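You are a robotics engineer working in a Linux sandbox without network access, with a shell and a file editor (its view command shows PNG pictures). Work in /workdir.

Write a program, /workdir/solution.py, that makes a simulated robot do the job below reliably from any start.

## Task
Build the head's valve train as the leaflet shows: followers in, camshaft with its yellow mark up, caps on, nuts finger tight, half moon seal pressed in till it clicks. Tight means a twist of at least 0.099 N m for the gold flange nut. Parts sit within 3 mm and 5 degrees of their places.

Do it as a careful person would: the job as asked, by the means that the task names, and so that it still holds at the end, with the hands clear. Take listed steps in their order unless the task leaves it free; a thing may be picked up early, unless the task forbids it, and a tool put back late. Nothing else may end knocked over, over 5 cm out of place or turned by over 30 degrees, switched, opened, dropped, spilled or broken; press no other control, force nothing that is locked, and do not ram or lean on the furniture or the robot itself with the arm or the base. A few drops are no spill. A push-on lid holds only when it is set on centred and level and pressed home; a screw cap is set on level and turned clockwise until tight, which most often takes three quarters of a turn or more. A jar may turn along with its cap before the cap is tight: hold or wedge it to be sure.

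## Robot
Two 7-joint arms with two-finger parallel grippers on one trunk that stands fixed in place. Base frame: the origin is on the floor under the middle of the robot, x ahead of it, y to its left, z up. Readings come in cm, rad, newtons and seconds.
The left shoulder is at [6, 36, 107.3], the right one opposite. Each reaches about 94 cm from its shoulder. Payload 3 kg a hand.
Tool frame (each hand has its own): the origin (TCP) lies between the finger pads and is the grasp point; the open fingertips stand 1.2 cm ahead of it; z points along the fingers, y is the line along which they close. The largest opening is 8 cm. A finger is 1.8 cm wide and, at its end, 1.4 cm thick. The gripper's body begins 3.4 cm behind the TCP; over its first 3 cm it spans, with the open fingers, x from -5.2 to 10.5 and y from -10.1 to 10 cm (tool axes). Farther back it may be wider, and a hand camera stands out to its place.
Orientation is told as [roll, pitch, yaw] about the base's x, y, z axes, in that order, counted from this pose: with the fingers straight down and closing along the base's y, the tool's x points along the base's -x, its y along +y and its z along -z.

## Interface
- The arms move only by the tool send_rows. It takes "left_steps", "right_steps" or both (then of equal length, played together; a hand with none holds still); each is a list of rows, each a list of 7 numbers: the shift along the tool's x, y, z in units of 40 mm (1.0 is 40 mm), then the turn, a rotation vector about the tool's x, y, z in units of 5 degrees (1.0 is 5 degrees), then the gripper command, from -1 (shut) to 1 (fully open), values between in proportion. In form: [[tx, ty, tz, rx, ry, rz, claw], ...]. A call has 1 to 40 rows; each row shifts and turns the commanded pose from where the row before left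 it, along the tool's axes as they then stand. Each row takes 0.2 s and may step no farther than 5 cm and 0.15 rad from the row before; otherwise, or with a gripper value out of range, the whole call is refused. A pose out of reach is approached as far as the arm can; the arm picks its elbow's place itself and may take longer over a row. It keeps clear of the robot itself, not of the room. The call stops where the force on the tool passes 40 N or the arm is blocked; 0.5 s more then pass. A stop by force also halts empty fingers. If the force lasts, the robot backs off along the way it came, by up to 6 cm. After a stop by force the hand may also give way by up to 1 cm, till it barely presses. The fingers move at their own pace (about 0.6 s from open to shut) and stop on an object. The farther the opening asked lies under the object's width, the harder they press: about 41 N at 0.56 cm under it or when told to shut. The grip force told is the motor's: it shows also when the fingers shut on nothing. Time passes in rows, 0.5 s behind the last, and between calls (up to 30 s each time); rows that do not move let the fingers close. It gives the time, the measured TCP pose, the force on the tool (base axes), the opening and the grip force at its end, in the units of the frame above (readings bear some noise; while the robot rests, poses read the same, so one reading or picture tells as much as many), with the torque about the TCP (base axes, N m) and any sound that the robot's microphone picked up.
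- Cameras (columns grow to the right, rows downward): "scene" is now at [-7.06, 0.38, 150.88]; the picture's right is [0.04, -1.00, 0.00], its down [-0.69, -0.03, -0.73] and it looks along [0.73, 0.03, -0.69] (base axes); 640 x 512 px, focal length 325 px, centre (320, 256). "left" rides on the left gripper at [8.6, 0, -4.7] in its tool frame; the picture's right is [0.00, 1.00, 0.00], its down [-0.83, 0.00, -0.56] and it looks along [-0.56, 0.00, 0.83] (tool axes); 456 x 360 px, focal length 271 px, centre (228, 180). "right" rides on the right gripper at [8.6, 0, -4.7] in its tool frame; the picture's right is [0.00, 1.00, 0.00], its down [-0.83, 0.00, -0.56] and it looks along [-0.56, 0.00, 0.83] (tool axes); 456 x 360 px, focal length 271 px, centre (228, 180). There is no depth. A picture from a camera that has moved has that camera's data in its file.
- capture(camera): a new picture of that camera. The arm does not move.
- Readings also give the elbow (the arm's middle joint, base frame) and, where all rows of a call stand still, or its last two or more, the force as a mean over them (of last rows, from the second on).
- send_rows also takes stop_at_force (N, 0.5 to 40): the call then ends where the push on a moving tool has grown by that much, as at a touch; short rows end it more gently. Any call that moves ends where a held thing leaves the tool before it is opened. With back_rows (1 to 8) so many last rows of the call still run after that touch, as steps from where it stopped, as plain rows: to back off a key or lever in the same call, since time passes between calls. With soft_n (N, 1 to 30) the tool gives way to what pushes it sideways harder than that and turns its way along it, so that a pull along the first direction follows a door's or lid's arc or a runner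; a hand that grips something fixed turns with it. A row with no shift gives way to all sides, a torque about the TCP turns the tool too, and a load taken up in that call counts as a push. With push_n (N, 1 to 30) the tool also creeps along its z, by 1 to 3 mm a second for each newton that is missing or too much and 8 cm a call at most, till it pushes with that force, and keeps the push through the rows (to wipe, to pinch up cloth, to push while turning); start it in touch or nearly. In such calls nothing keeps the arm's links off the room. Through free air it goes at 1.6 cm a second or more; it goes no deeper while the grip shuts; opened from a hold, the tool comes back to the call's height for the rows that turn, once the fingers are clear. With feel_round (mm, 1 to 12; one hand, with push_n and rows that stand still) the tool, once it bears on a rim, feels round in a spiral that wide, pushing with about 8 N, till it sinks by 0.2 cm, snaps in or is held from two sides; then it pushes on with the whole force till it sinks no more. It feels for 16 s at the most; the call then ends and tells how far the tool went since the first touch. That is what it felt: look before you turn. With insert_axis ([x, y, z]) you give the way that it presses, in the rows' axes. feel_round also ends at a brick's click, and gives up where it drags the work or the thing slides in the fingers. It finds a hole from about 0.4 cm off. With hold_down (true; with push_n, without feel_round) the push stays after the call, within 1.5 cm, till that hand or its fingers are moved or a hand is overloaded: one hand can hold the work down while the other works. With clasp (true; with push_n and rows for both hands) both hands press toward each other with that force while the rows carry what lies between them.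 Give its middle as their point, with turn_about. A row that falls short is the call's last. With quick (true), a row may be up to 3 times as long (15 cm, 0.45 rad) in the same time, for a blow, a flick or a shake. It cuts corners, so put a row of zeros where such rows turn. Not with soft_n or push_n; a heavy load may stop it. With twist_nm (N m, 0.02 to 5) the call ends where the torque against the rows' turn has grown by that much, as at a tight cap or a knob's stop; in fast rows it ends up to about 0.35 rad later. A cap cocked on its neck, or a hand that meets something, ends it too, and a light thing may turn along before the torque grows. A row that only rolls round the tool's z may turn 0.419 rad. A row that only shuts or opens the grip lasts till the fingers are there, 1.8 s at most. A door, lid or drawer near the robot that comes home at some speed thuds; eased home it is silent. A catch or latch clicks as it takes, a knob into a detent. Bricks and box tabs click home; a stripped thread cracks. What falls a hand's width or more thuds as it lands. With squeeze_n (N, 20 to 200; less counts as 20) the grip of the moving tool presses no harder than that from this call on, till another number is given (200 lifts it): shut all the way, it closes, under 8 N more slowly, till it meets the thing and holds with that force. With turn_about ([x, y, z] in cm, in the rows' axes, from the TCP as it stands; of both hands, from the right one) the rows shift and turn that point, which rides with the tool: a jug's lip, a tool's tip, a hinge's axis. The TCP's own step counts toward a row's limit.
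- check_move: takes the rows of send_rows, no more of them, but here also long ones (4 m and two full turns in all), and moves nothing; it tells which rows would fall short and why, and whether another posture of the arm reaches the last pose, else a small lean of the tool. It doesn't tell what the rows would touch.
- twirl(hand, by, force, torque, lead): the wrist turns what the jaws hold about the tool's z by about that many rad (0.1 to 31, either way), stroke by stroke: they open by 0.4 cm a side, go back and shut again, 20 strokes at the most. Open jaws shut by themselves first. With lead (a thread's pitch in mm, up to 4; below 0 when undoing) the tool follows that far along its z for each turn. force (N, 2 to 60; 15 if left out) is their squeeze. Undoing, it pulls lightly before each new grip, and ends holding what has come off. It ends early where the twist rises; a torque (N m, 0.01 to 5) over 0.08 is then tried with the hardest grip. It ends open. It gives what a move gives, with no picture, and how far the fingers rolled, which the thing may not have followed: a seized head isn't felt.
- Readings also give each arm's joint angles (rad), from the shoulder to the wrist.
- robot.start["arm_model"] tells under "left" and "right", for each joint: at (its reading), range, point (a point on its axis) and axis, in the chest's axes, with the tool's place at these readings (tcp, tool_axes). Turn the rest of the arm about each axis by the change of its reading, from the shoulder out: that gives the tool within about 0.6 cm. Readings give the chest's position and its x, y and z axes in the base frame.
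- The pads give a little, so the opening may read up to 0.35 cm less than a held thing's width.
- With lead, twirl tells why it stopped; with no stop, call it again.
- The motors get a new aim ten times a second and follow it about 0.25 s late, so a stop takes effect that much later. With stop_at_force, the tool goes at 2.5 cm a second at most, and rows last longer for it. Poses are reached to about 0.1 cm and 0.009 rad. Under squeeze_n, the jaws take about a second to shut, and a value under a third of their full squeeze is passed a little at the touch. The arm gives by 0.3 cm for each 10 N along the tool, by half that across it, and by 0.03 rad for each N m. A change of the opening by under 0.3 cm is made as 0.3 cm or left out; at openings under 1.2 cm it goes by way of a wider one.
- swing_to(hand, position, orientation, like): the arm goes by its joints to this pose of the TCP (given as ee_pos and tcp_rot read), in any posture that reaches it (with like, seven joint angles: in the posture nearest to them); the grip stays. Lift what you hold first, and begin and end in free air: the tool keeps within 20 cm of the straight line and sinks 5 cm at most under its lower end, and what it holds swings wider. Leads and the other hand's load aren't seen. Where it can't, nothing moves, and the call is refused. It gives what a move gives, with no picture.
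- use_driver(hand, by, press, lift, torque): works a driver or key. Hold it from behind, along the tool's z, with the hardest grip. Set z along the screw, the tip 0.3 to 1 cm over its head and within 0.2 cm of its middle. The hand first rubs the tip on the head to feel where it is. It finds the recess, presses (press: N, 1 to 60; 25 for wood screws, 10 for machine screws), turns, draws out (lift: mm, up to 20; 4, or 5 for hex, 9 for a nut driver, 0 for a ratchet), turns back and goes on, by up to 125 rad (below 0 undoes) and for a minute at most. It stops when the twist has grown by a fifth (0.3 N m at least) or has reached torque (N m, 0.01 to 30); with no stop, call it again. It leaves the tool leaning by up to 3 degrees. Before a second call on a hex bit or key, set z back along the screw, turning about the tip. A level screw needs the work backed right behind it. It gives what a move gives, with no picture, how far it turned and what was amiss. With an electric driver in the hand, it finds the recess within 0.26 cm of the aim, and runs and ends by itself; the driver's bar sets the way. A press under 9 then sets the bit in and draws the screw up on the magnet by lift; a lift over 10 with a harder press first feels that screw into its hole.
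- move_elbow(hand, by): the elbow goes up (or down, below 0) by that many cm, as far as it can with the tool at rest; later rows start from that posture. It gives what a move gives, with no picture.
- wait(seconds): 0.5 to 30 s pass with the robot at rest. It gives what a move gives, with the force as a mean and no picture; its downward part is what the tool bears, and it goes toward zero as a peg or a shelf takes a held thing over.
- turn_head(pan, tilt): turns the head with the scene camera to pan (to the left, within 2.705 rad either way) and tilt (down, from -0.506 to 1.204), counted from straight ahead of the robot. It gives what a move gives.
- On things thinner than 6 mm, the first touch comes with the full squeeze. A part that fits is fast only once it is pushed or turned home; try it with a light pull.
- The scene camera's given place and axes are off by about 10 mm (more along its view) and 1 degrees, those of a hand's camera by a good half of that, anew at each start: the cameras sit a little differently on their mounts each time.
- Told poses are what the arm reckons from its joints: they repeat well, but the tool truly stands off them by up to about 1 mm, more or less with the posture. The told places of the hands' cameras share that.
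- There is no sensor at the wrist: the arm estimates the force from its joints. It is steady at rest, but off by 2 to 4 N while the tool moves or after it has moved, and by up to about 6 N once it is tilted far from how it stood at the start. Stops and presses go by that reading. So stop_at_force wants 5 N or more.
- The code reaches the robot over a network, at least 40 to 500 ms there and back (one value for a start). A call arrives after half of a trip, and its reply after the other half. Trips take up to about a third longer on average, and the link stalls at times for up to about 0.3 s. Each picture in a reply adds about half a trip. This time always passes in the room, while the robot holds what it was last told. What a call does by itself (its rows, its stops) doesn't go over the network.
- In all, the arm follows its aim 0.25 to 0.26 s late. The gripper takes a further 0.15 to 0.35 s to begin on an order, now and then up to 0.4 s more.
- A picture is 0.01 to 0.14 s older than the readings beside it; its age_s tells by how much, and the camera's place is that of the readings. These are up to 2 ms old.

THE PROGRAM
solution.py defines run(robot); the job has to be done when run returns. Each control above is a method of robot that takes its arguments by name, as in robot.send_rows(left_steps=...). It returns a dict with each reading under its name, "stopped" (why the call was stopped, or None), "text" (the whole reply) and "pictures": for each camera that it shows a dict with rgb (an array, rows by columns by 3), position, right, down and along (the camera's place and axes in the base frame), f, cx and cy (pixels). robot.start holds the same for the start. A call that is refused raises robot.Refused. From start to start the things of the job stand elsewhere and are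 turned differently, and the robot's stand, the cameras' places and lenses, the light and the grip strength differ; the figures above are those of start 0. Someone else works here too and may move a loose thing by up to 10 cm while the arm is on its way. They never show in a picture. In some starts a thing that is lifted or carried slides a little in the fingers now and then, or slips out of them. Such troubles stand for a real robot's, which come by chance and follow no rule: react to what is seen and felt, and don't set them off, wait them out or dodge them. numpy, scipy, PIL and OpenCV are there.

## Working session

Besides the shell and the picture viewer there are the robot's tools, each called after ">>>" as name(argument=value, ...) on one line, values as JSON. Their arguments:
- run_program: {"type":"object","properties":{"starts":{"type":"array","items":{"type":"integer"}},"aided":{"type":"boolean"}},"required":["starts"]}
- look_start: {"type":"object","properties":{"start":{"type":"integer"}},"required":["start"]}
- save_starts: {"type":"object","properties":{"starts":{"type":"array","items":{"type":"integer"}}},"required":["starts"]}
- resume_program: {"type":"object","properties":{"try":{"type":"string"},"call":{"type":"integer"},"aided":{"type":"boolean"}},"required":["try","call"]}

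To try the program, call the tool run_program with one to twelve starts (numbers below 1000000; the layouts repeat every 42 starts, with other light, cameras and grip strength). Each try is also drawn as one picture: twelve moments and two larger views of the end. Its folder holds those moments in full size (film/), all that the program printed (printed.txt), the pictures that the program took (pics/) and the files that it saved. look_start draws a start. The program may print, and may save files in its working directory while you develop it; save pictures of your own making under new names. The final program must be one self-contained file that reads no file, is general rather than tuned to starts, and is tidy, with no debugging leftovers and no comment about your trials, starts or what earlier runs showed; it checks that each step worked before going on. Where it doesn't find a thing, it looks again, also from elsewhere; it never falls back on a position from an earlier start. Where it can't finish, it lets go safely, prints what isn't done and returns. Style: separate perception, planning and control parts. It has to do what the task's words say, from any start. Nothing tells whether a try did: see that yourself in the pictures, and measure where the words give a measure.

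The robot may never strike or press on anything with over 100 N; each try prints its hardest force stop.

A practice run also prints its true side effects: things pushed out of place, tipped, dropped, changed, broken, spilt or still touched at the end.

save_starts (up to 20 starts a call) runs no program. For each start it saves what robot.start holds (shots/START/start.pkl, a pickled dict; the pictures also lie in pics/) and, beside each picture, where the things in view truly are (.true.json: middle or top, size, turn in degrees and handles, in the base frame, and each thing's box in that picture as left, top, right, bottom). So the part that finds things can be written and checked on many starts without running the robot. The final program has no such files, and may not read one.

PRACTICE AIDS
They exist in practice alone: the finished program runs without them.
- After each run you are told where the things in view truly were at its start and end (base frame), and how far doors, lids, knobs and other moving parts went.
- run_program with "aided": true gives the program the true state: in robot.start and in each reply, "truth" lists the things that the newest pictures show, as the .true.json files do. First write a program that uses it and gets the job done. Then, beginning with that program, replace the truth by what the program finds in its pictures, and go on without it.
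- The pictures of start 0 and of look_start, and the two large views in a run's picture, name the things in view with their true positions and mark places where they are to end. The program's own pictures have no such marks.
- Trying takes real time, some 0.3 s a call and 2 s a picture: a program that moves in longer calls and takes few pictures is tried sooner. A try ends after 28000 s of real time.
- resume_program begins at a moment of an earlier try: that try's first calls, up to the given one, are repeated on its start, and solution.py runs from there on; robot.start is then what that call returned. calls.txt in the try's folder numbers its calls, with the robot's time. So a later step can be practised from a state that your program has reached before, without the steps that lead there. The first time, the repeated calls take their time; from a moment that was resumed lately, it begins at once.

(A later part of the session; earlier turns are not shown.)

```bash
cd /workdir; cat dev/src/c_perception.py dev/src/d_finding.py
```

```text
# ============================================================================
# Perception: the hand cameras, the head's place and the parts' poses
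# ============================================================================

class View:
    """A hand camera's picture, with the poses of the tool and the camera and the fingers' gap."""

    def __init__(self, picture, tool, mount, gap):
        self.rgb = picture["rgb"].astype(np.float32)
        self.focal = picture["f"]
        self.middle = np.array([picture["cx"], picture["cy"]]) - 0.5
        self.tool, self.mount, self.gap = tool, mount, gap
        self.edges = edge_field(self.rgb)

    @property
    def eye(self):
        return (self.tool @ self.mount)[:3, 3]

    def project(self, points, mount=None):
        local = apply(inverse(self.tool @ (self.mount if mount is None else mount)), points)
        return self.middle + self.focal * local[..., :2] / np.maximum(local[..., 2:], 1e-3)

    def shows(self, points, margin=2):
        """Which points are in the picture and not behind the fingers."""
        pixels = self.project(points)
        shown = np.all((pixels >= margin) & (pixels < np.array(self.rgb.shape[1::-1]) - margin), -1)
        eye = self.mount[:3, 3]
        sights = apply(inverse(self.tool), points) - eye
        for face in (1.0, -1.0):
            share = (face - eye[0]) / np.minimum(sights[..., 0], -1e-3)
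            _, y, z = np.moveaxis(eye + share[..., None] * sights, -1, 0)
            shown &= (share > 1) | (z > 1.35) | (np.abs(y) < self.gap / 2 - 0.05)
        return shown

    def sights(self, pixels):
        """The directions in which pixels look."""
        local = np.concatenate([(pixels - self.middle) / self.focal, np.ones_like(pixels[..., :1])], -1)
        return local @ (self.tool @ self.mount)[:3, :3].T / np.linalg.norm(local, axis=-1, keepdims=True)

    def colours(self, points):
        return sample(self.rgb, self.project(points))

    def plan(self, centre, radius, scale):
        """The level plane round a point as seen from above: colours, points, and which are in view."""
        steps = np.arange(-round(radius * scale), round(radius * scale) + 1) / scale
        points = centre + np.stack([*np.meshgrid(steps, steps), np.zeros((len(steps),) * 2)], -1)
        return self.colours(points), points, self.shows(points)


def sample(image, pixels):
    if image.ndim == 3:
        return np.stack([sample(image[..., channel], pixels) for channel in range(3)], -1)
    return map_coordinates(image, [pixels[..., 1], pixels[..., 0]], order=1, mode="nearest")


def edge_field(rgb):
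    """Gradients as complex numbers that point to the brighter side: about 1 on a clear edge, 0 beside it."""
    smooth = cv2.GaussianBlur(rgb, (0, 0), 0.8)
    slopes = (cv2.Scharr(smooth, -1, 1, 0) + 1j * cv2.Scharr(smooth, -1, 0, 1)) / 32
    slope = np.take_along_axis(slopes, np.abs(slopes).argmax(2)[..., None], 2)[..., 0]
    strength = np.abs(slope).astype(np.float32)
    grain = 0.3 + 1.5 * np.percentile(strength[strength > 0], 30)
    return slope / (cv2.dilate(strength, np.ones((5, 5), np.uint8)) + grain)


def visible_rows(part, view):
    return part.shape.seen_from(apply(inverse(part.pose), view.eye))


def edge_profiles(part, view, offsets):
    """The part's visible edge points, their normals in the picture, and the evidence along these."""
    rows = visible_rows(part, view)
    rows = rows[view.shows(apply(part.pose, rows[:, 0]))]
    points = apply(part.pose, rows[:, 0])
    pixels = view.project(points)
    along, darker = ((view.project(apply(part.pose, rows[:, 0] + 0.01 * rows[:, k])) - pixels) @ [1, 1j] for k in (1, 3))
    normals = 1j * along / np.abs(along)
    sides = -np.sign((darker * normals.conj()).real) * rows[:, 3].any(1)
    spots = (pixels @ [1, 1j])[:, None] + offsets * normals[:, None]
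    slopes = sample(view.edges, np.stack([spots.real, spots.imag], -1)) * normals.conj()[:, None]
    evidence = np.maximum(slopes.real ** 2 - 3 * slopes.imag ** 2, 0) * (slopes.real * sides[:, None] >= 0)
    return points, np.c_[normals.real, normals.imag], evidence, 1.0 + np.abs(sides)


def agreement(part, view):
    """The share of the part's edges that the picture bears out; edges of every direction must show."""
    _, normals, evidence, weights = edge_profiles(part, view, np.array([-0.7, 0, 0.7]))
    if len(weights) < 20 + len(visible_rows(part, view)) * (0.15 if part.kind is CAMSHAFT else 0.3):
        return 0.0
    directions = np.c_[cos(np.arange(0, 180, 22.5)), sin(np.arange(0, 180, 22.5))]
    groups = weights * (directions @ normals.T) ** 8
    return np.exp(np.mean(np.log(0.01 + groups @ evidence.max(1) / (groups.sum(1) + 1e-6))))


def moved(pose, pivot, motion):
    """The pose after a motion of (shift, rotation vector) about a point."""
    return shift(*pivot + motion[:3]) @ spin(*motion[3:]) @ shift(*-pivot) @ pose


def align(part, views, freedoms):
    """Fits a part to the pictures; each freedom is a motion as large as the doubt about it."""
    freedoms = np.array(freedoms, float)
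    offsets = np.arange(-24, 24.1, 0.5)
    trials = np.random.default_rng(0).uniform(-1, 1, (2500, len(freedoms)))
    for width in (1, 0.5, 0.25, 0.1, 0.04):
        votes = np.zeros(len(trials))
        for view in views:
            points, normals, evidence, weights = edge_profiles(part, view, offsets)
            if len(points) == 0:
                continue
            steps = [view.project(apply(moved(np.eye(4), part.centre, 0.01 * motion), points)) for motion in freedoms]
            gains = 100 * width * np.sum((np.array(steps) - view.project(points)) * normals, 2)
            blur = np.sqrt(np.mean(gains ** 2) * len(freedoms)) / len(trials) ** (1 / len(freedoms))
            evidence = gaussian_filter1d(evidence, 0.5 + 2 * blur, axis=1)
            cells = np.clip(np.round(2 * (trials @ gains - offsets[0])).astype(int), 0, len(offsets) - 1)
            votes += evidence[np.arange(len(points)), cells] @ weights
        best = trials[np.argsort(votes)[-1 if width > 0.2 else -8:]].mean(0)
        part = part.at(moved(part.pose, part.centre, width * best @ freedoms))
    return part


def peaks(scores, apart, floor, count):
    """Row and column of the highest local maxima."""
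    highest = cv2.dilate(scores, np.ones((2 * apart + 1,) * 2, np.uint8))
    cells = np.argwhere((scores >= highest) & (scores > floor))
    return cells[np.argsort(-scores[tuple(cells.T)])[:count]]


def bolt_holes_near(view, centre, radius):
    """Points of a level plane that look like one of the head's bolt holes, the best first."""
    scale = 10
    colours, points, shown = view.plan(centre, radius, scale)
    distance = np.hypot(*np.mgrid[-8:9, -8:9]) / scale
    template = np.clip((distance - BOLT_HOLE_RADIUS) * 6 + 0.5, 0, 1).astype(np.float32)
    scores = np.pad(cv2.matchTemplate(np.log(colours.mean(2) + 10), template, cv2.TM_CCOEFF_NORMED), 8) * shown
    return points[tuple(peaks(scores, 8, 0.65, 40).T)]


def find_head(view):
    """A first pose of the head from the pattern of its bolt holes, or None."""
    best, most = None, 6
    pattern = BOLT_HOLES[:, 0] + 1j * BOLT_HOLES[:, 1]
    for depth in (24, 27, 30, 33, 37):
        below = view.eye - [0, 0, depth]
        spots = (bolt_holes_near(view, below, 0.9 * depth) - below) @ [1, 1j, 0]
        for (a, b), row in itertools.product(itertools.permutations(spots, 2), range(4)):
            factor = (b - a) / (pattern[row + 4] - pattern[row])
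            if not 0.85 < abs(factor) < 1.15 or factor.real < 0:
                continue
            gaps = np.abs((a + factor * (pattern - pattern[row]))[:, None] - spots)
            met = gaps.min(1) < 0.9
            if met.sum() > most:
                factor, middle = np.polyfit(pattern[met], spots[gaps.argmin(1)[met]], 1)
                place = view.eye + np.array([middle.real, middle.imag, -depth]) / abs(factor)
                best = shift(*place) @ spin(z=np.angle(factor, deg=True)) @ shift(z=-BOLT_HOLES[0, 2])
                most = met.sum()
    return best


def bolt_hole_pixel(view, near, doubt):
    """The pixel of the middle of the bolt hole near a point, or None if no round hole shows there."""
    grey = view.rgb.mean(2)
    outward = np.c_[arc(1, count=32), np.zeros(32)]
    circle = np.c_[outward[:, :2], np.ones(32)]
    radii = np.linspace(0.2, 0.8, 25)
    for centre in bolt_holes_near(view, near, doubt + 1)[:3]:
        for _ in range(4):
            spokes = sample(grey, view.project(centre + radii[:, None] * outward[:, None]))
            rise = np.maximum(np.diff(np.sqrt(spokes + 5)), 0) ** 2
            rim = rise @ (radii[1:] + radii[:-1]) / 2 / (rise.sum(1) + 1e-6)
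            fit = np.linalg.lstsq(circle, rim, rcond=None)[0]
            centre = centre + [fit[0], fit[1], 0]
        dark = spokes[:, -1].min() > 1.3 * spokes[:, 0].mean()
        if dark and np.std(rim - circle @ fit) < 0.045 and abs(fit[2] - BOLT_HOLE_RADIUS) < 0.09:
            return view.project(centre)
    return None


class Calibration:
    """Fits the head's pose and the camera's place on the hand to the bolt holes in several views."""

    PRIOR = np.array([5, 5, 5, 10, 0.7, 0.7, 0.7, 0.7, 0.7, 0.7])
    WOBBLE = np.array([0.03, 0.03, 0.03, 0.06, 0.06, 0.06])

    def __init__(self):
        self.head, self.mount = np.eye(4), CAMERA_MOUNT
        self.middle, self.prior = np.zeros(10), self.PRIOR.copy()
        self.sightings = []
        self.misfit = np.inf

    def add(self, view):
        view.mount = self.mount
        doubt = 3.0 if len(self.sightings) < 3 else 1.0
        pixels = [bolt_hole_pixel(view, hole, doubt) for hole in apply(self.head, BOLT_HOLES)]
        seen = [k for k, pixel in enumerate(pixels) if pixel is not None]
        if len(seen) >= 3:
            self.sightings.append((view, BOLT_HOLES[seen], np.array([pixels[k] for k in seen])))
            self.solve()

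    def fix_height(self, height):
        """Takes in the head's height as a touch has told it."""
        self.middle[2], self.prior[2] = height, 0.02
        self.solve()

    @staticmethod
    def poses(values):
        return shift(*values[:3]) @ spin(z=values[3]), CAMERA_MOUNT @ shift(*values[4:7]) @ spin(*values[7:10])

    def misses(self, values):
        head, mount = self.poses(values)
        return np.concatenate([
            (view.project(apply(head, holes), mount @ shift(*wobble[:3]) @ spin(*wobble[3:])) - pixels).ravel()
            for (view, holes, pixels), wobble in zip(self.sightings, values[10:].reshape(-1, 6))])

    def solve(self):
        spread = np.r_[self.prior, np.tile(self.WOBBLE, len(self.sightings))]
        middle = np.r_[self.middle, np.zeros(6 * len(self.sightings))]
        fit = least_squares(lambda v: np.r_[self.misses(v) / 0.2, (v - middle) / spread], middle, loss="soft_l1")
        self.head, self.mount = self.poses(fit.x)
        self.misfit = np.median(np.abs(self.misses(fit.x)))


def loose_freedoms(sideways, height, turn):
    return np.eye(6)[[0, 1, 2, 5]] * np.array([sideways, sideways, height, turn])[:, None]


def sighted_freedoms(part, view, sideways, height):
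    """The doubt about a resting part that was seen in one picture: most along the line of sight."""
    freedoms = loose_freedoms(sideways, height, 1.5 if part.kind is CAMSHAFT else 10)
    sight = view.eye - part.centre
    freedoms[2, :3] = sight * height / sight[2]
    return freedoms[:3] if part.kind is FOLLOWER and abs(part.pose[2, 2]) > 0.99 else freedoms


def leeway(part):
    """The angle through which a part is tried out: the longer it is, the less."""
    return min(16, 70 / part.shape.radius)


def tilt_freedoms(part):
    return np.diag([0.25, 0.25, 0.35, leeway(part), leeway(part), leeway(part) / 3])


def held_freedoms(tool, sink, turn):
    """The doubt about a held part: it may sink between the pads and turn between them."""
    across, none = tool[:3, 1], np.zeros(3)
    return np.array([[0, 0, sink, 0, 0, 0], np.r_[0.15 * across, none], np.r_[none, turn * across]])


def wooden(colours):
    red, green, blue = np.moveaxis(colours + 4, -1, 0)
    return (red > 1.3 * blue) & (green > 0.6 * red) & (green < 0.92 * red) & (blue > 0.4 * green)


def golden(colours):
    red, green, blue = np.moveaxis(colours + 4, -1, 0)
    return (blue < 0.62 * green) & (green > 0.68 * red - 4) & (green < 1.05 * red)


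def colour_fit(part, view):
    """From 0 to 1, how well the picture has the part's colours where the part would be."""
    def colours(points):
        return view.colours(apply(part.pose, points))

    if part.cradled:
        ends = wooden(colours([[x, 0, -0.84] for x in (-2.05, 2.05)]))
        others = wooden(colours([[0, 0, 0], [0, -1.8, -1.75], [0, 1.8, -1.75], [-3.5, 0, -1.75], [3.5, 0, -1.75]]))
        return ends.any() and not others.any()
    if part.kind is CAMSHAFT:
        return 0.7 if mark_angle(part.pose, view) is None else 1.0
    inner = colours(part.shape.centre + 0.7 * (visible_rows(part, view)[:, 0] - part.shape.centre))
    if part.kind is FOLLOWER and part.upright:
        inner = colours(np.c_[arc(0.8), np.full(24, 2.6)])
    if part.kind is NUT:
        return golden(inner).mean() > 0.6
    usual = np.median(inner, 0)
    grey = usual.max() < 1.35 * usual.min() + 5
    return grey and (part.kind is not SEAL or usual.mean() < np.percentile(view.rgb, 85))


def likely_places(model, colours, scale):
    """Where in a picture from above the colours allow for such a part."""
    if model.kind is NUT:
        return cv2.blur(golden(colours).astype(np.float32), (scale, scale)) > 0.3
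    if model.cradled:
        _, labels, stats, _ = cv2.connectedComponentsWithStats(wooden(colours).astype(np.uint8))
        small = (stats[:, 2:4].max(1) < 7 * scale) & (stats[:, 4] > 0.3 * scale ** 2)
        return cv2.distanceTransform((~small[labels]).astype(np.uint8), cv2.DIST_L2, 3) < 2.2 * scale
    return True


def likeness(part, views):
    """How well some pictures show a part as it is thought to lie, from 0 to 1."""
    return np.mean([agreement(part, view) * colour_fit(part, view) for view in views])


def match_maps(model, yaws, view, centre, radius, scale):
    """For each yaw, how well a picture bears out a part that rests at each point round a centre."""
    part, size = model.resting(*centre), model.shape.radius
    level = np.percentile(apply(part.pose, visible_rows(part, view)[:, 0])[:, 2], 70)
    colours, _, shown = view.plan(np.r_[centre[:2], level], radius + size, scale)
    field = edge_field(colours) * shown
    half = int(size * scale * 1.3) + 3
    scores = np.zeros((len(yaws), *field.shape), np.float32)
    for score, yaw in zip(scores, yaws):
        part = model.resting(*centre, yaw)
        rows = visible_rows(part, view)
        spots, ahead, darker = (
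            on_level(apply(part.pose, rows[:, 0] + 0.01 * step), view.eye, level) - (centre[0] + 1j * centre[1])
            for step in (0, rows[:, 1], rows[:, 3]))
        normals = 1j * (ahead - spots) / np.abs(ahead - spots)
        bright = -normals * np.sign(((darker - spots) * normals.conj()).real) * rows[:, 3].any(1)
        cells = np.clip(np.round(np.c_[spots.imag, spots.real] * scale).astype(int) + half, 0, 2 * half)
        weights = 1 / np.sum((normals[:, None] * normals.conj()).real ** 8, 1)
        score += correlate(field ** 2, cells, weights * normals ** 2, half) + correlate(field, cells, weights * bright, half)
        score /= weights @ (1 + np.abs(bright))
    scores *= likely_places(model, colours, scale)
    return scores


def spot_parts(model, views, centre, radius, count, rises=None):
    """Where, round a point of a level surface, pictures show a part in the model's posture.

    With rises, the part may rest that much higher; the search is then finer, and its finds may lie close together.
    """
    scale = 4 if model.kind is CAMSHAFT else 9 if rises is None else 15
    rises, apart = ([0], scale) if rises is None else (rises, 2)
    span = model.kind.symmetry if abs(model.pose[2, 2]) > 0.99 else 360
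    yaws = np.arange(0, span, min(15, np.degrees(0.24 / min(model.shape.radius, 7.5))))
    scores = 0
    for view in views:
        maps = match_maps(model, yaws, view, centre, radius, scale)
        sight = model.resting(*centre).centre - view.eye
        scores += np.array([np.roll(maps, np.round(rise * scale * sight[:2] / sight[2]).astype(int), (2, 1)) for rise in rises])
    steps = (np.arange(scores.shape[2]) - scores.shape[2] // 2) / scale
    best = scores.max((0, 1)) * (np.hypot(*np.meshgrid(steps, steps)) < radius) / len(views)
    found = []
    for row, column in peaks(best, apart, 0.05, count):
        rise, yaw = np.unravel_index(scores[:, :, row, column].argmax(), scores.shape[:2])
        found.append(model.resting(*centre + [steps[column], steps[row], rises[rise]], yaws[yaw]))
    return found


def clearest(parts, views):
    return sorted(parts, key=lambda part: -likeness(part, views))


def sight_parts(kind, view, level, count):
    """The upright parts that one picture seems to show on a level surface, the clearest first."""
    sight = view.sights(view.middle - [0, view.focal * sin(8)])
    centre = view.eye + sight * (level - view.eye[2]) / sight[2]
    models = [Part(kind, np.eye(4), cradled) for cradled in {False, kind is SEAL}]
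    found = [part for model in models for part in spot_parts(model, [view], centre, 18, count)]
    return clearest([align(part, [view], sighted_freedoms(part, view, 0.3, 0.7)) for part in found], [view])


def identify(kind, views, point, possible):
    """The part, in any possible posture, that best explains some pictures of a place from all round; or None."""
    models = [Part(kind, spin(x=tilt)) for tilt in kind.tilts] + [Part(kind, np.eye(4), True)] * (kind is SEAL)
    found = []
    for model in models:
        in_head = point[2] - (model.centre[2] - model.foot) + np.array([-1.6, 0, 1.6])
        levels, rise = (in_head, 0.75) if point[2] > FLOOR_Z - 3 else (BENCH_Z + np.array([0.3, 1.2]), 0.45)
        guesses = [part for level in levels for part in spot_parts(
            model, views, np.r_[point[:2], level], 2.6, 30, np.arange(-rise, rise + 0.1, 0.15))]
        guesses = clearest(filter(possible, guesses), views)[:3]
        found += [align(part, views, loose_freedoms(0.2, 0.2, 0.4 * leeway(part))) for part in guesses]
    found = clearest(filter(possible, found), views)[:4]
    tilted = [align(part, views, tilt_freedoms(part)) for part in found]
    return max(filter(possible, found + tilted), key=lambda part: likeness(part, views) / (1.1 if part in tilted else 1), default=None)


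def changes(before, after, known, size):
    """Pixels round which a picture differs from an earlier one from nearly the same pose, the plainest first.

    Where known parts are or were, a change counts for less. The size is that of the change sought, in pixels.
    """
    pixels = np.stack(np.meshgrid(*map(np.arange, after.rgb.shape[1::-1])), -1).astype(float)
    points = after.eye + 22 * after.sights(pixels)
    old, new = (np.log(cv2.GaussianBlur(rgb, (0, 0), 1.2) + 15) for rgb in (before.colours(points), after.rgb))
    new -= cv2.GaussianBlur(np.clip(new - old, -0.3, 0.3), (0, 0), 40)
    patch = np.ones((4, 4), np.uint8)
    excess = np.maximum(new - cv2.dilate(old, patch), cv2.erode(old, patch) - new).max(2)
    weights = (before.shows(points) & after.shows(points)).astype(np.float32)
    expected = np.zeros_like(weights)
    for part in known:
        for prism in part.shape.prisms:
            corners = np.clip(after.project(apply(part.pose, prism.corners)), -2000, 2000)
            cv2.fillConvexPoly(expected, cv2.convexHull(corners.astype(np.int32)), 1)
    weights *= 1 - 0.8 * cv2.dilate(expected, np.ones((9, 9), np.uint8))
    scores = cv2.GaussianBlur(weights * np.clip(excess / 0.12 - 0.3, 0, 1), (0, 0), size / 2)
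    return peaks(scores, round(size), 0.14, 3)[:, ::-1].astype(float)


def on_level(points, eye, level):
    """Where the lines from the eye through points meet a level plane, as x + iy."""
    return (eye + (points - eye) * ((level - eye[2]) / (points[:, 2:] - eye[2]))) @ [1, 1j, 0]


def correlate(field, cells, values, half):
    kernel = np.zeros((2 * half + 1,) * 2, complex)
    np.add.at(kernel, tuple(cells.T), values)
    return sum(cv2.filter2D(part(field).astype(np.float32), -1, part(kernel).astype(np.float32))
               for part in (np.real, np.imag))


def mark_angle(pose, view):
    """By how much a camshaft is rolled about its y away from this pose, or None if its mark does not show."""
    angles = np.arange(-180.0, 180.0, 0.5)
    ring = np.c_[MARK_RADIUS * sin(angles), np.full(len(angles), SPROCKET_Y), MARK_RADIUS * cos(angles)]
    facing = (ring * [1, 0, 1]) @ apply(inverse(pose), view.eye) > 0
    colours = view.colours(apply(pose, ring))
    yellow = golden(colours) & (colours[:, 1] > 50) & facing & view.shows(apply(pose, ring))
    spread = np.mean(np.exp(1j * np.radians(angles[yellow]))) if yellow.sum() > 8 else 0
    return np.angle(spread, deg=True) if abs(spread) > 0.98 else None


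def bare_spots(views, relief):
    """Rows of x, y, level and the room round it for the bare bench that the pictures show round the head."""
    scale = 4
    plans = [view.plan(np.array([0, 0, BENCH_Z]), 40, scale) for view in views]
    points = plans[0][1]
    by_head = (np.abs(points[..., 0]) < 20) & (np.abs(points[..., 1] - 7) < 22)
    bare = np.zeros(points.shape[:2], bool)
    for view, (colours, _, shown) in zip(views, plans):
        tones = np.log(cv2.GaussianBlur(colours, (0, 0), 1) + 8)
        slope = np.hypot(cv2.Sobel(tones, -1, 1, 0), cv2.Sobel(tones, -1, 0, 1)).max(2) / 8 * scale
        smooth = shown & (slope < 0.3) & (points[..., 0] < 12) & ~wooden(colours)
        smooth[smooth] = ~relief.hides(points[smooth], view.eye)
        if np.sum(smooth & by_head) > 30 * scale ** 2:
            change = tones - np.median(tones[smooth & by_head], 0)
            bare |= smooth & (np.ptp(change, axis=2) < 0.1) & (np.abs(change.mean(2) + 0.1) < 0.6)
    room = cv2.distanceTransform(bare.astype(np.uint8), cv2.DIST_L2, 5) / scale
    return np.c_[points[room > 1.5], room[room > 1.5]]
```

```bash
cd /workdir; cat dev/src/e_planning.py
```

```text
# ============================================================================
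# Planning: which arm takes a part, with which grip, and along which way
# ============================================================================

REACH = 71.2
YAW_RANGE = 152
UPPER_ARM, FOREARM = 32.66, 39.28
UNKNOWN_TOP = BENCH_Z + 5


def wrist_at(arm, poses):
    """Where the wrist's joints meet: behind the tool, and off its axis toward the shoulder."""
    axes = poses[..., :3, 2]
    behind = poses[..., :3, 3] - WRIST_BACK * axes
    inward = arm.shoulder - behind
    inward = inward - np.sum(inward * axes, -1, keepdims=True) * axes
    return behind + WRIST_OFFSET * inward / np.linalg.norm(inward, axis=-1, keepdims=True)


def stretch(arm, poses):
    """The distance from the shoulder to the wrist, which sets what the arm can reach."""
    return np.linalg.norm(wrist_at(arm, poses) - arm.shoulder, axis=-1)


def easy_yaw(arm, positions):
    """The tool's yaw at which the wrist is in the middle of its travel."""
    way = positions - arm.shoulder
    return np.degrees(np.arctan2(way[..., 1], way[..., 0])) - 45 * arm.sign


def wrist_turn(arm, poses):
    yaws = np.degrees(np.arctan2(-poses[..., 1, 0], -poses[..., 0, 0]))
    return wrap(yaws - easy_yaw(arm, poses[..., :3, 3]))


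def corner_angle(side, other_side, opposite):
    return np.degrees(np.arccos(np.clip((side ** 2 + other_side ** 2 - opposite ** 2) / (2 * side * other_side), -1, 1)))


def posture_cost(arm, poses, reach=REACH):
    """How near each tool pose brings an arm with its elbow up to a joint's end or to a singularity."""
    way = wrist_at(arm, poses) - arm.shoulder
    span, level = np.linalg.norm(way, axis=1), np.linalg.norm(way[:, :2], axis=1)
    outward = way * [1, 1, 0] / level[:, None]
    slope = np.degrees(np.arctan2(level, -way[:, 2]))
    shoulder_lean = 165.4 - slope - corner_angle(UPPER_ARM, span, FOREARM)
    forearm_lean = slope - corner_angle(FOREARM, span, UPPER_ARM) - 12.1
    bend = forearm_lean - np.degrees(np.arctan2(np.sum(poses[:, :3, 2] * outward, 1), -poses[:, 2, 2]))
    forearm = outward * sin(forearm_lean)[:, None] - np.outer(cos(forearm_lean), [0, 0, 1])
    x, y, _ = np.einsum("nij,ni->jn", poses[:, :3, :3], forearm)
    turns = np.abs(wrist_turn(arm, poses))
    leaning_turns = np.abs(wrap(np.degrees(np.arctan2(-y, -x)) + 45 * arm.sign))
    costs = (0.5 * np.maximum(span - 69.5, 0) + 0.02 * np.maximum(np.maximum(turns, leaning_turns) - 135, 0)
             + 0.1 * np.maximum(28 - bend, 0) + 0.2 * np.maximum(12 - bend, 0) + 0.15 * np.maximum(10 - shoulder_lean, 0))
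    able = (span < reach) & (turns < YAW_RANGE) & np.where(bend > 10, leaning_turns < YAW_RANGE + 10, bend > -29)
    return np.where(able, costs, np.inf)


def within_reach(arm, pose):
    """The pose, drawn toward the shoulder as far as the arm needs."""
    inward = (arm.shoulder - pose[:3, 3]) * [1, 1, 0]
    while stretch(arm, pose) > REACH + 0.2:
        pose = shift(*0.2 * inward / np.linalg.norm(inward)) @ pose
    return pose


def bearings(arm, pose):
    """A tool pose as the shoulder sees it: heading, distance, height, the two leans, and the twist."""
    x, y, z = pose[:3, 3] - arm.shoulder
    heading = np.degrees(np.arctan2(y, x))
    rotation = Rotation.from_matrix((spin(z=-heading) @ pose @ FINGERS_DOWN)[:3, :3])
    twist = wrap(2 * np.degrees(np.arctan2(*rotation.as_quat()[2:])) + 45 * arm.sign) - 45 * arm.sign
    lean = (rotation * Rotation.from_euler("z", -twist, degrees=True)).as_rotvec(degrees=True)
    return np.array([heading, np.hypot(x, y), z, *lean[:2], twist])


def glide(arm, start, goal, step=4.0):
    """The poses from one to another in an arc round the shoulder, with the wrist turning the way that it can."""
    def poses(count):
        return [shift(*arm.shoulder) @ spin(z=heading) @ shift(distance, 0, z) @ spin(*lean) @ spin(z=twist) @ FINGERS_DOWN
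                for heading, distance, z, *lean, twist in np.linspace(bearings(arm, start), bearings(arm, goal), count + 1)]

    sample = np.array(poses(6))
    changes = inverse(sample[:-1]) @ sample[1:]
    turn = np.degrees(Rotation.from_matrix(changes[:, :3, :3]).magnitude()).max()
    return poses(int(6 * max(np.linalg.norm(changes[:, :3, 3], axis=1).max() / step, turn / 8)) + 1)[1:]


class Relief:
    """The heights of what stands on the bench, as a map in the head's frame."""

    CELL, HALF = 0.2, 60

    def __init__(self, parts, rest):
        tops = [(apply(pose, [[x + i * dx, y + j * dy, top] for i in (-1, 1) for j in (-1, 1)]))
                for pose, blocks in [(np.eye(4), FIXED_BLOCKS), (RACK_POSE, RACK_BLOCKS), (rest, REST_BLOCKS)]
                if pose is not None for x, y, dx, dy, top in blocks]
        tops += [apply(part.pose, prism.corners) for part in parts for prism in part.shape.prisms]
        heights = np.full((round(2 * self.HALF / self.CELL),) * 2, BENCH_Z, np.float32)
        for corners in sorted(tops, key=lambda corners: corners[:, 2].max()):
            cv2.fillConvexPoly(heights, cv2.convexHull(self.cells(corners)), float(corners[:, 2].max()))
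        self.lean = cv2.erode(heights, np.ones((3, 3), np.uint8))
        self.tight, self.roomy = (
            cv2.dilate(heights, cv2.getStructuringElement(cv2.MORPH_ELLIPSE, (size, size))) for size in (3, 13))

    def cells(self, points):
        cells = np.round((points[..., :2] + self.HALF) / self.CELL)
        return np.clip(cells, 0, 2 * self.HALF / self.CELL - 1).astype(np.int32)

    def hides(self, points, eye):
        """Which points lie in or behind something, as seen from the eye."""
        rays = points[..., None, :] + np.linspace(0, 0.9, 60)[:, None] ** 2 * (eye - points[..., None, :])
        columns, rows = np.moveaxis(self.cells(rays), -1, 0)
        return np.any(rays[..., 2] < self.lean[rows, columns] - 0.25, -1)

    def hit(self, eye, sight, height):
        """Where a line of sight first comes within a height of the map."""
        points = eye + np.arange(5, 60, 0.1)[:, None] * sight
        columns, rows = self.cells(points).T
        return points[np.argmax(points[:, 2] < self.lean[rows, columns] + height)]

    def room(self, points):
        """How high each set of points is over the map: reckoned tightly, and with a margin to the sides."""
        columns, rows = np.moveaxis(self.cells(points), -1, 0)
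        return [(points[..., 2] - heights[rows, columns]).min(-1) for heights in (self.tight, self.roomy)]


def placed(poses, points):
    return points @ poses[:, :3, :3].transpose(0, 2, 1) + poses[:, None, :3, 3]


def hand_at(arm, poses):
    """For each tool pose, points on the hand's body and on the forearm's end."""
    wrists = wrist_at(arm, poses)
    ahead = (wrists - arm.shoulder) * [1, 1, 0]
    ahead /= np.linalg.norm(ahead, axis=1, keepdims=True)
    axes = np.stack([ahead, np.cross(ahead, [0, 0, arm.sign]), 0 * ahead + [0, 0, 1]], 1)
    return np.concatenate([placed(poses, HAND_BODY), wrists[:, None] + FOREARM_END @ axes], 1)


def strain(arm, relief, poses, opening, reach=REACH):
    """How awkward each tool pose is; infinite where the arm cannot take it or the hand would hit something."""
    costs = posture_cost(arm, poses, reach)
    able = np.isfinite(costs)
    body = hand_at(arm, poses[able])
    (body_room, body_margin), (finger_room, _) = (
        relief.room(body), relief.room(placed(poses[able], finger_points(opening))))
    lowest = body[..., 2].min(1)
    cramped = 0.4 * np.maximum(UNKNOWN_TOP - lowest, 0) + 0.5 * np.clip(0.3 - body_margin, 0, 1.5)
    costs[able] += np.where((body_room > 0) & (finger_room > 0) & (lowest > BENCH_Z + 1.6), cramped, np.inf)
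    for pose in arm.shunned:
        costs += 10 * np.all(np.abs(poses - pose)[:, :3] < np.c_[np.full((3, 3), 0.3), (1.5, 1.5, 4.5)], (1, 2))
    return costs


def route(arm, relief, goal, load, clearance=1.5, pace=4.0):
    """The poses from where the arm is to a goal: up as far as needed, across, and down."""
    start = arm.aim
    across = np.array([within_reach(arm, pose) for pose in [start] + glide(arm, start, goal, 1.0)])
    ahead = np.vstack([finger_points(arm.gap), finger_points(max(arm.gap, arm.opening)), load])
    points = np.concatenate([hand_at(arm, across), placed(across, ahead)], 1)
    clear = np.minimum(relief.room(points)[1], points[..., 2].min(1) - BENCH_Z - 1.3)
    height = np.max(across[:, 2, 3] + clearance - clear)
    first, last = (within_reach(arm, shift(z=max(0, height - pose[2, 3])) @ pose) for pose in (start, goal))
    way = [within_reach(arm, pose) for pose in glide(arm, first, last, pace)]
    if first[2, 3] > start[2, 3]:
        way = [within_reach(arm, pose) for pose in glide(arm, start, shift(z=height - start[2, 3]) @ start, 2.0)] + [first] + way
    if last[2, 3] > goal[2, 3]:
        way += [last] * 2 + [within_reach(arm, pose) for pose in glide(arm, shift(z=height - goal[2, 3]) @ goal, goal, 2.0)]
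    return [step for before, after in zip([start] + way, way + [goal]) for step in glide(arm, before, after, 4.8)]


def looking_at(point, distance, yaw, pitch, roll=0):
    """The tool pose whose camera has a point in the middle of its free view."""
    tool = tool_pose((0, 0, 0), yaw, pitch, roll)
    return shift(*point - apply(tool @ CAMERA_MOUNT, [0, -distance * sin(8), distance * cos(8)])) @ tool


def plan_blind_look(arm, point):
    """A tool pose that looks down on a point from so high that nothing on the bench is in the way, or None."""
    choices = np.array(list(itertools.product(range(0, 360, 30), (36, 25))))
    poses = np.array([looking_at(point, 32.5, *choice) for choice in choices])
    costs = posture_cost(arm, poses) + np.abs(sin(choices[:, 0])) + 0.15 * (36 - choices[:, 1])
    return poses[costs.argmin()] if np.isfinite(costs.min()) else None


def plan_head_look(arm, relief, turn, pitch):
    """A tool pose with about this turn of the wrist and this pitch that shows many bolt holes, or None."""
    choices = np.array(list(itertools.product((0, -5, 5, -10, 10), (22, 26), range(-5, 56, 10), range(-30, 31, 15))))
    yaw = easy_yaw(arm, np.zeros(3)) - arm.sign * turn
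    poses = np.array([looking_at([0, y, FLOOR_Z], distance, yaw, *lean) for y, distance, *lean in choices])
    cameras = poses @ CAMERA_MOUNT
    across, down, depth = np.moveaxis(placed(inverse(cameras), BOLT_HOLES), -1, 0)
    sights = cameras[:, None, :3, 3] - BOLT_HOLES
    steep = sights[..., 2] > cos(36) * np.linalg.norm(sights, axis=2)
    shown = np.sum(steep & (np.abs(across / depth) < 0.75) & (np.abs(down / depth + 0.13) < 0.44), 1)
    costs = strain(arm, relief, shift(z=-3) @ poses, 8) + np.abs(choices[:, 2:] - [pitch, 0]) @ [0.12, 0.04] - shown
    costs[(shown < 3) | (stretch(arm, poses) > REACH)] = np.inf
    return poses[costs.argmin()] if np.isfinite(costs.min()) else None


def plan_look(arms, relief, point, distance, unlike=()):
    """The arm and the tool pose that look down on a point best, and unlike cameras at some other places."""
    choices = np.array(list(itertools.product((distance, distance + 4, distance + 9), range(0, 360, 30), (42, 32, 20, 5))))
    poses = np.array([looking_at(point, *choice) for choice in choices])
    eyes = (poses @ CAMERA_MOUNT)[:, :3, 3]
    flaws = 0.25 * (choices[:, 0] - distance) + 0.1 * (42 - choices[:, 2])
    flaws += [5 * relief.hides(point + [0, 0, 1], eye) for eye in eyes]
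    for other in unlike:
        flaws += [0.15 * max(0, 40 + 5 * len(unlike) - angle_between(eye - point, other - point)) for eye in eyes]
    costs = np.array([strain(arm, relief, shift(z=-2) @ poses, 8) + flaws + 0.7 * arm.parked
                      + np.abs(wrist_turn(arm, poses) - wrist_turn(arm, arm.aim)) / 200 for arm in arms])
    if not np.isfinite(costs.min()):
        raise Trouble("no camera gets over that place")
    side, best = np.unravel_index(costs.argmin(), costs.shape)
    return arms[side], poses[best]


def tips_on(point, yaw, pitch):
    """The tool pose in which the lowest edge of the shut fingers lies on a point."""
    tool = tool_pose((0, 0, 0), yaw, pitch)
    return shift(*point - apply(tool, [-0.9 * np.sign(pitch), 0, 1.2])) @ tool


def plan_press(arms, relief, points, yaws):
    """The arm and the tool pose that set the shut fingers on one of some points most squarely."""
    choices = list(itertools.product(points, yaws, (0, -8, 8, -15, 15, -22, 22)))
    poses = np.array([tips_on(np.array(point), yaw, pitch) for point, yaw, pitch in choices])
    leans = np.array([abs(pitch) for _, _, pitch in choices])
    costs = np.array([strain(arm, relief, shift(z=0.4) @ poses, 0) + leans / 5 + arm.parked for arm in arms])
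    if not np.isfinite(costs.min()):
        raise Trouble("no fingertip gets to that place")
    side, best = np.unravel_index(costs.argmin(), costs.shape)
    return arms[side], poses[best]


@dataclass(eq=False)
class Grip:
    """The tool's pose in a part's frame, and the part's width between the pads.

    A grip that is not square reaches farther, but is only good for shifting a part on the bench.
    """

    pose: np.ndarray
    width: float
    cost: float
    square: bool = True


def grip_from_above(tips, yaw, pitch, width, roll=0, twist=0, aside=0.0, cost=0.0):
    """A grip on a part's z axis, or aside from it along y, with the fingertips' lowest corner at a given height."""
    height = tips + 1.2 * cos(pitch) + 0.9 * abs(sin(pitch))
    slant = np.hypot(roll, twist)
    return Grip(tool_pose((0, aside, height), yaw + twist, pitch, roll), width, cost + (pitch / 22) ** 2 + slant / 2, slant == 0)


PITCHES = (0, -5, 5, -8, 8, -11, 11, -15, 15, -19, 19, -23, 23, -27, 27, 32)
SLANTS = [(pitch, roll) for pitch in range(-24, 25, 6) for roll in range(-21, 22, 3) if roll]
DEPTHS = [(0.95, 0), (1.3, 1.5), (1.7, 4)]
GRIPS = {
    FOLLOWER: [grip_from_above(tips, 0, pitch, 3.0, cost=cost) for tips, cost in DEPTHS for pitch in PITCHES]
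    + [grip_from_above(1.0, 0, pitch, 3.0, roll) for pitch, roll in SLANTS],
    CAP: [grip_from_above(1.3, 0, pitch, 1.6) for pitch in PITCHES],
    NUT: [grip_from_above(0.3, 0, pitch, 1.3) for pitch in PITCHES],
    SEAL: [grip_from_above(-0.85, 0, pitch, 1.3) for pitch in PITCHES]
    + [grip_from_above(-0.85, 0, pitch, 1.3, roll, twist) for pitch, roll in SLANTS for twist in (0, -6, 6, -14, 14, -22, 22)]
    + [grip_from_above(-0.45 - abs(pitch) / 90, 90, pitch, 3.35, aside=aside) for pitch in PITCHES[:9] for aside in (-0.15, 0.15)]
    + [grip_from_above(-0.45 - abs(pitch) / 150, 90, pitch, 3.35, roll, cost=2) for pitch, roll in SLANTS if abs(roll) < 7],
    CAMSHAFT: [Grip(tool_pose((0, -4.75, 0), yaw, 0, roll) @ shift(z=-0.3), 2.2, (roll / 30) ** 2)
               for yaw in (90, -90) for roll in range(-45, 46, 5)],
}
OPEN_TO_TAKE, OPEN_TO_LEAVE = 1.3, 0.7


def alike(kind, pose):
    """All the poses in which a part looks as it does in this one."""
    return np.array([pose @ spin(z=angle) for angle in range(0, 360, kind.symmetry)])


def rate_grips(choices, relief, kind, pose, slack):
    """For each pair of arm and grip that can have a part in this pose: the cost, and the tool's pose."""
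    rated, poses = {}, alike(kind, pose)
    for (arm, width), group in itertools.groupby(choices, lambda choice: (choice[0], choice[1].width)):
        grips = [grip for _, grip in group]
        tools = poses @ np.array([grip.pose for grip in grips])[:, None]
        costs = strain(arm, relief, tools.reshape(-1, 4, 4), width + slack).reshape(len(grips), -1)
        for grip, options, ratings in zip(grips, tools, costs + np.abs(wrist_turn(arm, tools)) / 500):
            if np.isfinite(ratings.min()):
                rated[arm, grip] = ratings.min() + grip.cost / 2, options[ratings.argmin()]
    return rated


@dataclass
class Leg:
    """One carry of a part: to its goal or, if it is not the last leg, to a place on the bench, where it may topple."""

    arm: object
    grip: Grip
    take: np.ndarray
    leave: np.ndarray
    last: bool
    cost: float
    topples: bool = False

    def grasps(self, gap):
        """Whether fingers at this gap have the part as planned; a pinch may turn it as it closes."""
        least, most = (-0.38 * self.grip.width, 1.15) if self.topples else (-0.4, 0.12 if self.grip.square else 0.3)
        return least < gap - self.grip.width < most


def legs_between(takes, leaves, last, further=0.0):
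    return [Leg(*choice, takes[choice][1], leaves[choice][1], last, takes[choice][0] + leaves[choice][0] + further)
            for choice in takes if choice in leaves]


def cheapest(legs):
    return min(legs, key=lambda leg: leg.cost, default=None)


def rate_goal(arms, relief, kind, goal):
    square = [grip for grip in GRIPS[kind] if grip.square]
    return rate_grips(itertools.product(arms, square), relief, kind, goal, OPEN_TO_LEAVE)


def plan_direct(arms, relief, part, goal):
    """The best way to carry a part to its goal in one leg, or None."""
    leaves = rate_goal(arms, relief, part.kind, goal)
    return cheapest(legs_between(rate_grips(leaves, relief, part.kind, part.pose, OPEN_TO_TAKE), leaves, True))


def remoteness(arms, points):
    """How far points are from the farther shoulder."""
    return np.max([np.linalg.norm(points[..., :2] - arm.shoulder[:2], axis=-1) for arm in arms], 0)


def resting_spots(arms, relief, part, spots):
    """Of spots of (x, y, level, room), those that take a part, each with a cost; the handiest come first.

    A good spot is roomy, near the part, and well away from the bench's front edge.
    """
    size = np.linalg.norm((part.kind.shape.points - part.kind.shape.centre)[:, :2], axis=1).max()
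    spots = spots[spots[:, 3] > size + 0.5]
    spots = spots[relief.room(spots[:, None, :3] + np.c_[arc(size), np.full(24, 0.1)])[1] > 0]
    costs = (np.maximum(2 + size - spots[:, 3], 0) + 0.25 * np.maximum(-15 - spots[:, 0], 0)
             + 0.04 * np.linalg.norm(spots[:, :2] - part.centre[:2], axis=1))
    chosen = []
    for k in np.argsort(costs + 0.25 * np.maximum(remoteness(arms, spots) - 76, 0)):
        if len(chosen) < 60 and all(np.linalg.norm(spots[k, :2] - other[:2]) > 1.8 for other, _ in chosen):
            chosen.append((spots[k, :3], costs[k]))
    return chosen


def plan_relay(arms, relief, part, goal, spots):
    """A leg to a place on the bench from where another arm or another grip does better, or None."""
    kind = part.kind
    for square in (True, False):
        choices = itertools.product(arms, [grip for grip in GRIPS[kind] if grip.square == square])
        takes = rate_grips(choices, relief, kind, part.pose, OPEN_TO_TAKE)
        if takes:
            break
    takes = dict(sorted(takes.items(), key=lambda item: item[1][0])[:12])
    leaves = rate_goal(arms, relief, kind, goal)
    legs = []
    spots = resting_spots(arms, relief, part, spots) if takes and leaves else []
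    for (spot, cramped), yaw in itertools.product(spots, range(0, kind.symmetry, 30)):
        place = Part(kind, np.eye(4)).resting(*spot, yaw).pose
        onward = cheapest(legs_between(rate_grips(leaves, relief, kind, place, OPEN_TO_TAKE + 0.4), leaves, True))
        if onward or remoteness(arms, place[:3, 3]) < remoteness(arms, part.centre) - 3:
            further = cramped + (onward.cost if onward else 20)
            legs += legs_between(takes, rate_grips(takes, relief, kind, place, OPEN_TO_TAKE), False, further)
        if sum(leg.cost < 20 for leg in legs) > 150:
            break
    return cheapest(legs)


# Where a part can be pinched however it lies: a point between the pads, their line and the width, in its frame.
PINCHES = {
    FOLLOWER: [((0, 0, z), (0, 1, 0), 3.0) for z in (0.6, 1.28, 1.95)]
    + [((0, 0, 1.28), (0, 0, 1), 2.6), ((0, 0, 1.28), (0, 0.757, 0.653), 3.9)],
    CAMSHAFT: [((0, y, 0), (1, 0, 0), 2.2) for y in (-4.75, 0)],
    CAP: [((0, 0, 1), (1, 0, 0), 6.7)] + [((x, 0, 1.3), (0, 1, 0), 1.6) for x in (-2.2, 0, 2.2)],
    NUT: [((0, 0, 0.55), (0, 1, 0), 1.4), ((0, 0, 0.55), (1, 0, 0), 1.5), ((0, 0, 0.55), (0, 0, 1), 1.1)],
    SEAL: [((0, 0, -0.3), (1, 0, 0), 3.35), ((0, 0, -0.7), (0, 1, 0), 1.3)],
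}
PINCH_PITCHES = np.arange(-25, 51, 5)


def pinches(arm, relief, part):
    """The tool's pose and the grip for each way in which an arm can pinch a part as it lies.

    The pads close level, and turn a part that lies askew square to them.
    """
    leans = list(itertools.product(PINCH_PITCHES, (0, 0.45, 0.9)))
    tools = np.array([spin(y=pitch) @ FINGERS_DOWN @ shift(z=-back) for pitch, back in leans])
    flaws = np.array([(pitch / 45) ** 2 + 2 * back ** 2 for pitch, back in leans])
    for (point, line, width), pose, sense in itertools.product(PINCHES[part.kind], alike(part.kind, part.pose), (1, -1)):
        x, y, z = sense * pose[:3, :3] @ line
        askew = np.degrees(np.arctan2(z, np.hypot(x, y)))
        if abs(askew) < 24:
            middle = shift(*apply(pose, point)) @ spin(z=np.degrees(np.arctan2(-x, y)))
            costs = strain(arm, relief, middle @ tools, min(8, width + OPEN_TO_TAKE)) + flaws + abs(askew) / 6 + (width > 3.5)
            hand = np.vstack([finger_points(width + OPEN_TO_TAKE), HAND_BODY + [0, 0, 0.4]])
            able = np.isfinite(costs) & (placed(middle @ tools, hand)[..., 2].min(1) > part.foot + 0.12)
            for tool, cost in zip(tools[able], costs[able]):
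                yield middle @ tool, Grip(inverse(part.pose) @ middle @ spin(x=askew) @ tool, width, cost, False)


def plan_rescue(arms, relief, part, spots):
    """A leg that takes a fallen or hemmed-in part to a free spot and leaves it as upright as the hand can, or None."""
    leaving = np.array([tool_pose((0, 0, 0), 0, pitch) for pitch in PINCH_PITCHES])
    options = []
    for arm in arms:
        for take, grip in pinches(arm, relief, part):
            tilts = np.degrees(np.arccos(np.clip(leaving[:, 2, :3] @ grip.pose[2, :3], -1, 1)))
            costs = grip.cost + tilts / 8 + (PINCH_PITCHES / 45) ** 2 + 2 * (PINCH_PITCHES < -20)
            options += [(costs[k], arm, grip, take, leaving[k]) for k in np.argsort(costs)[:3]]
    spots = resting_spots(arms, relief, part, spots)[:25]
    legs = []
    for cost, arm, grip, take, lean in sorted(options, key=lambda option: option[0])[:120] if spots else []:
        held = part.at(lean @ inverse(grip.pose))
        sink = min(held.foot, apply(lean, finger_points(grip.width))[:, 2].min())
        lean = shift(*-held.centre[:2], -sink) @ lean
        leaves = np.array([shift(*spot) @ spin(z=yaw) @ lean for spot, _ in spots for yaw in range(0, 360, 30)])
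        costs = cost + strain(arm, relief, leaves, grip.width + OPEN_TO_LEAVE) + np.repeat([each for _, each in spots], 12)
        if np.isfinite(costs.min()):
            legs.append(Leg(arm, grip, take, leaves[costs.argmin()], False, costs.min(), True))
        if len(legs) >= 12:
            break
    return cheapest(legs)


@dataclass
class Strokes:
    """How a nut is turned: from the first yaw clockwise by the sweep, again and again."""

    arm: object
    pitch: float
    first: float
    sweep: float


def nut_tool(stud, tips, yaw, pitch):
    return shift(*stud[:2]) @ grip_from_above(tips, yaw, pitch, 1.3).pose


def plan_strokes(arms, relief, stud, tips):
    """The arm and the lean that turn a nut farthest in one stroke with the least lean."""
    options = []
    turns = np.arange(-150, 151, 10)
    for arm, pitch in itertools.product(arms, (0, -5, -10, -15, -20, -24, 10, 20, 28)):
        yaws = easy_yaw(arm, stud) + turns
        poses = np.array([nut_tool(stud, tips, yaw, pitch) for yaw in yaws])
        costs = strain(arm, relief, poses, 2.2, REACH - 0.6 if pitch else REACH)
        for sweep in (60, 120, 180, 240):
            windows = np.lib.stride_tricks.sliding_window_view(costs + np.abs(turns) / 1000, sweep // 10 + 1).max(1)
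            cost = windows.min() + 180 / sweep + (pitch / 18) ** 2 + 0.5 * bool(pitch) + 0.3 * arm.parked
            options.append((cost, Strokes(arm, pitch, yaws[windows.argmin()] + sweep, sweep)))
    cost, strokes = min(options, key=lambda option: option[0])
    if not np.isfinite(cost):
        raise Trouble("no arm can turn the nut")
    return strokes
```

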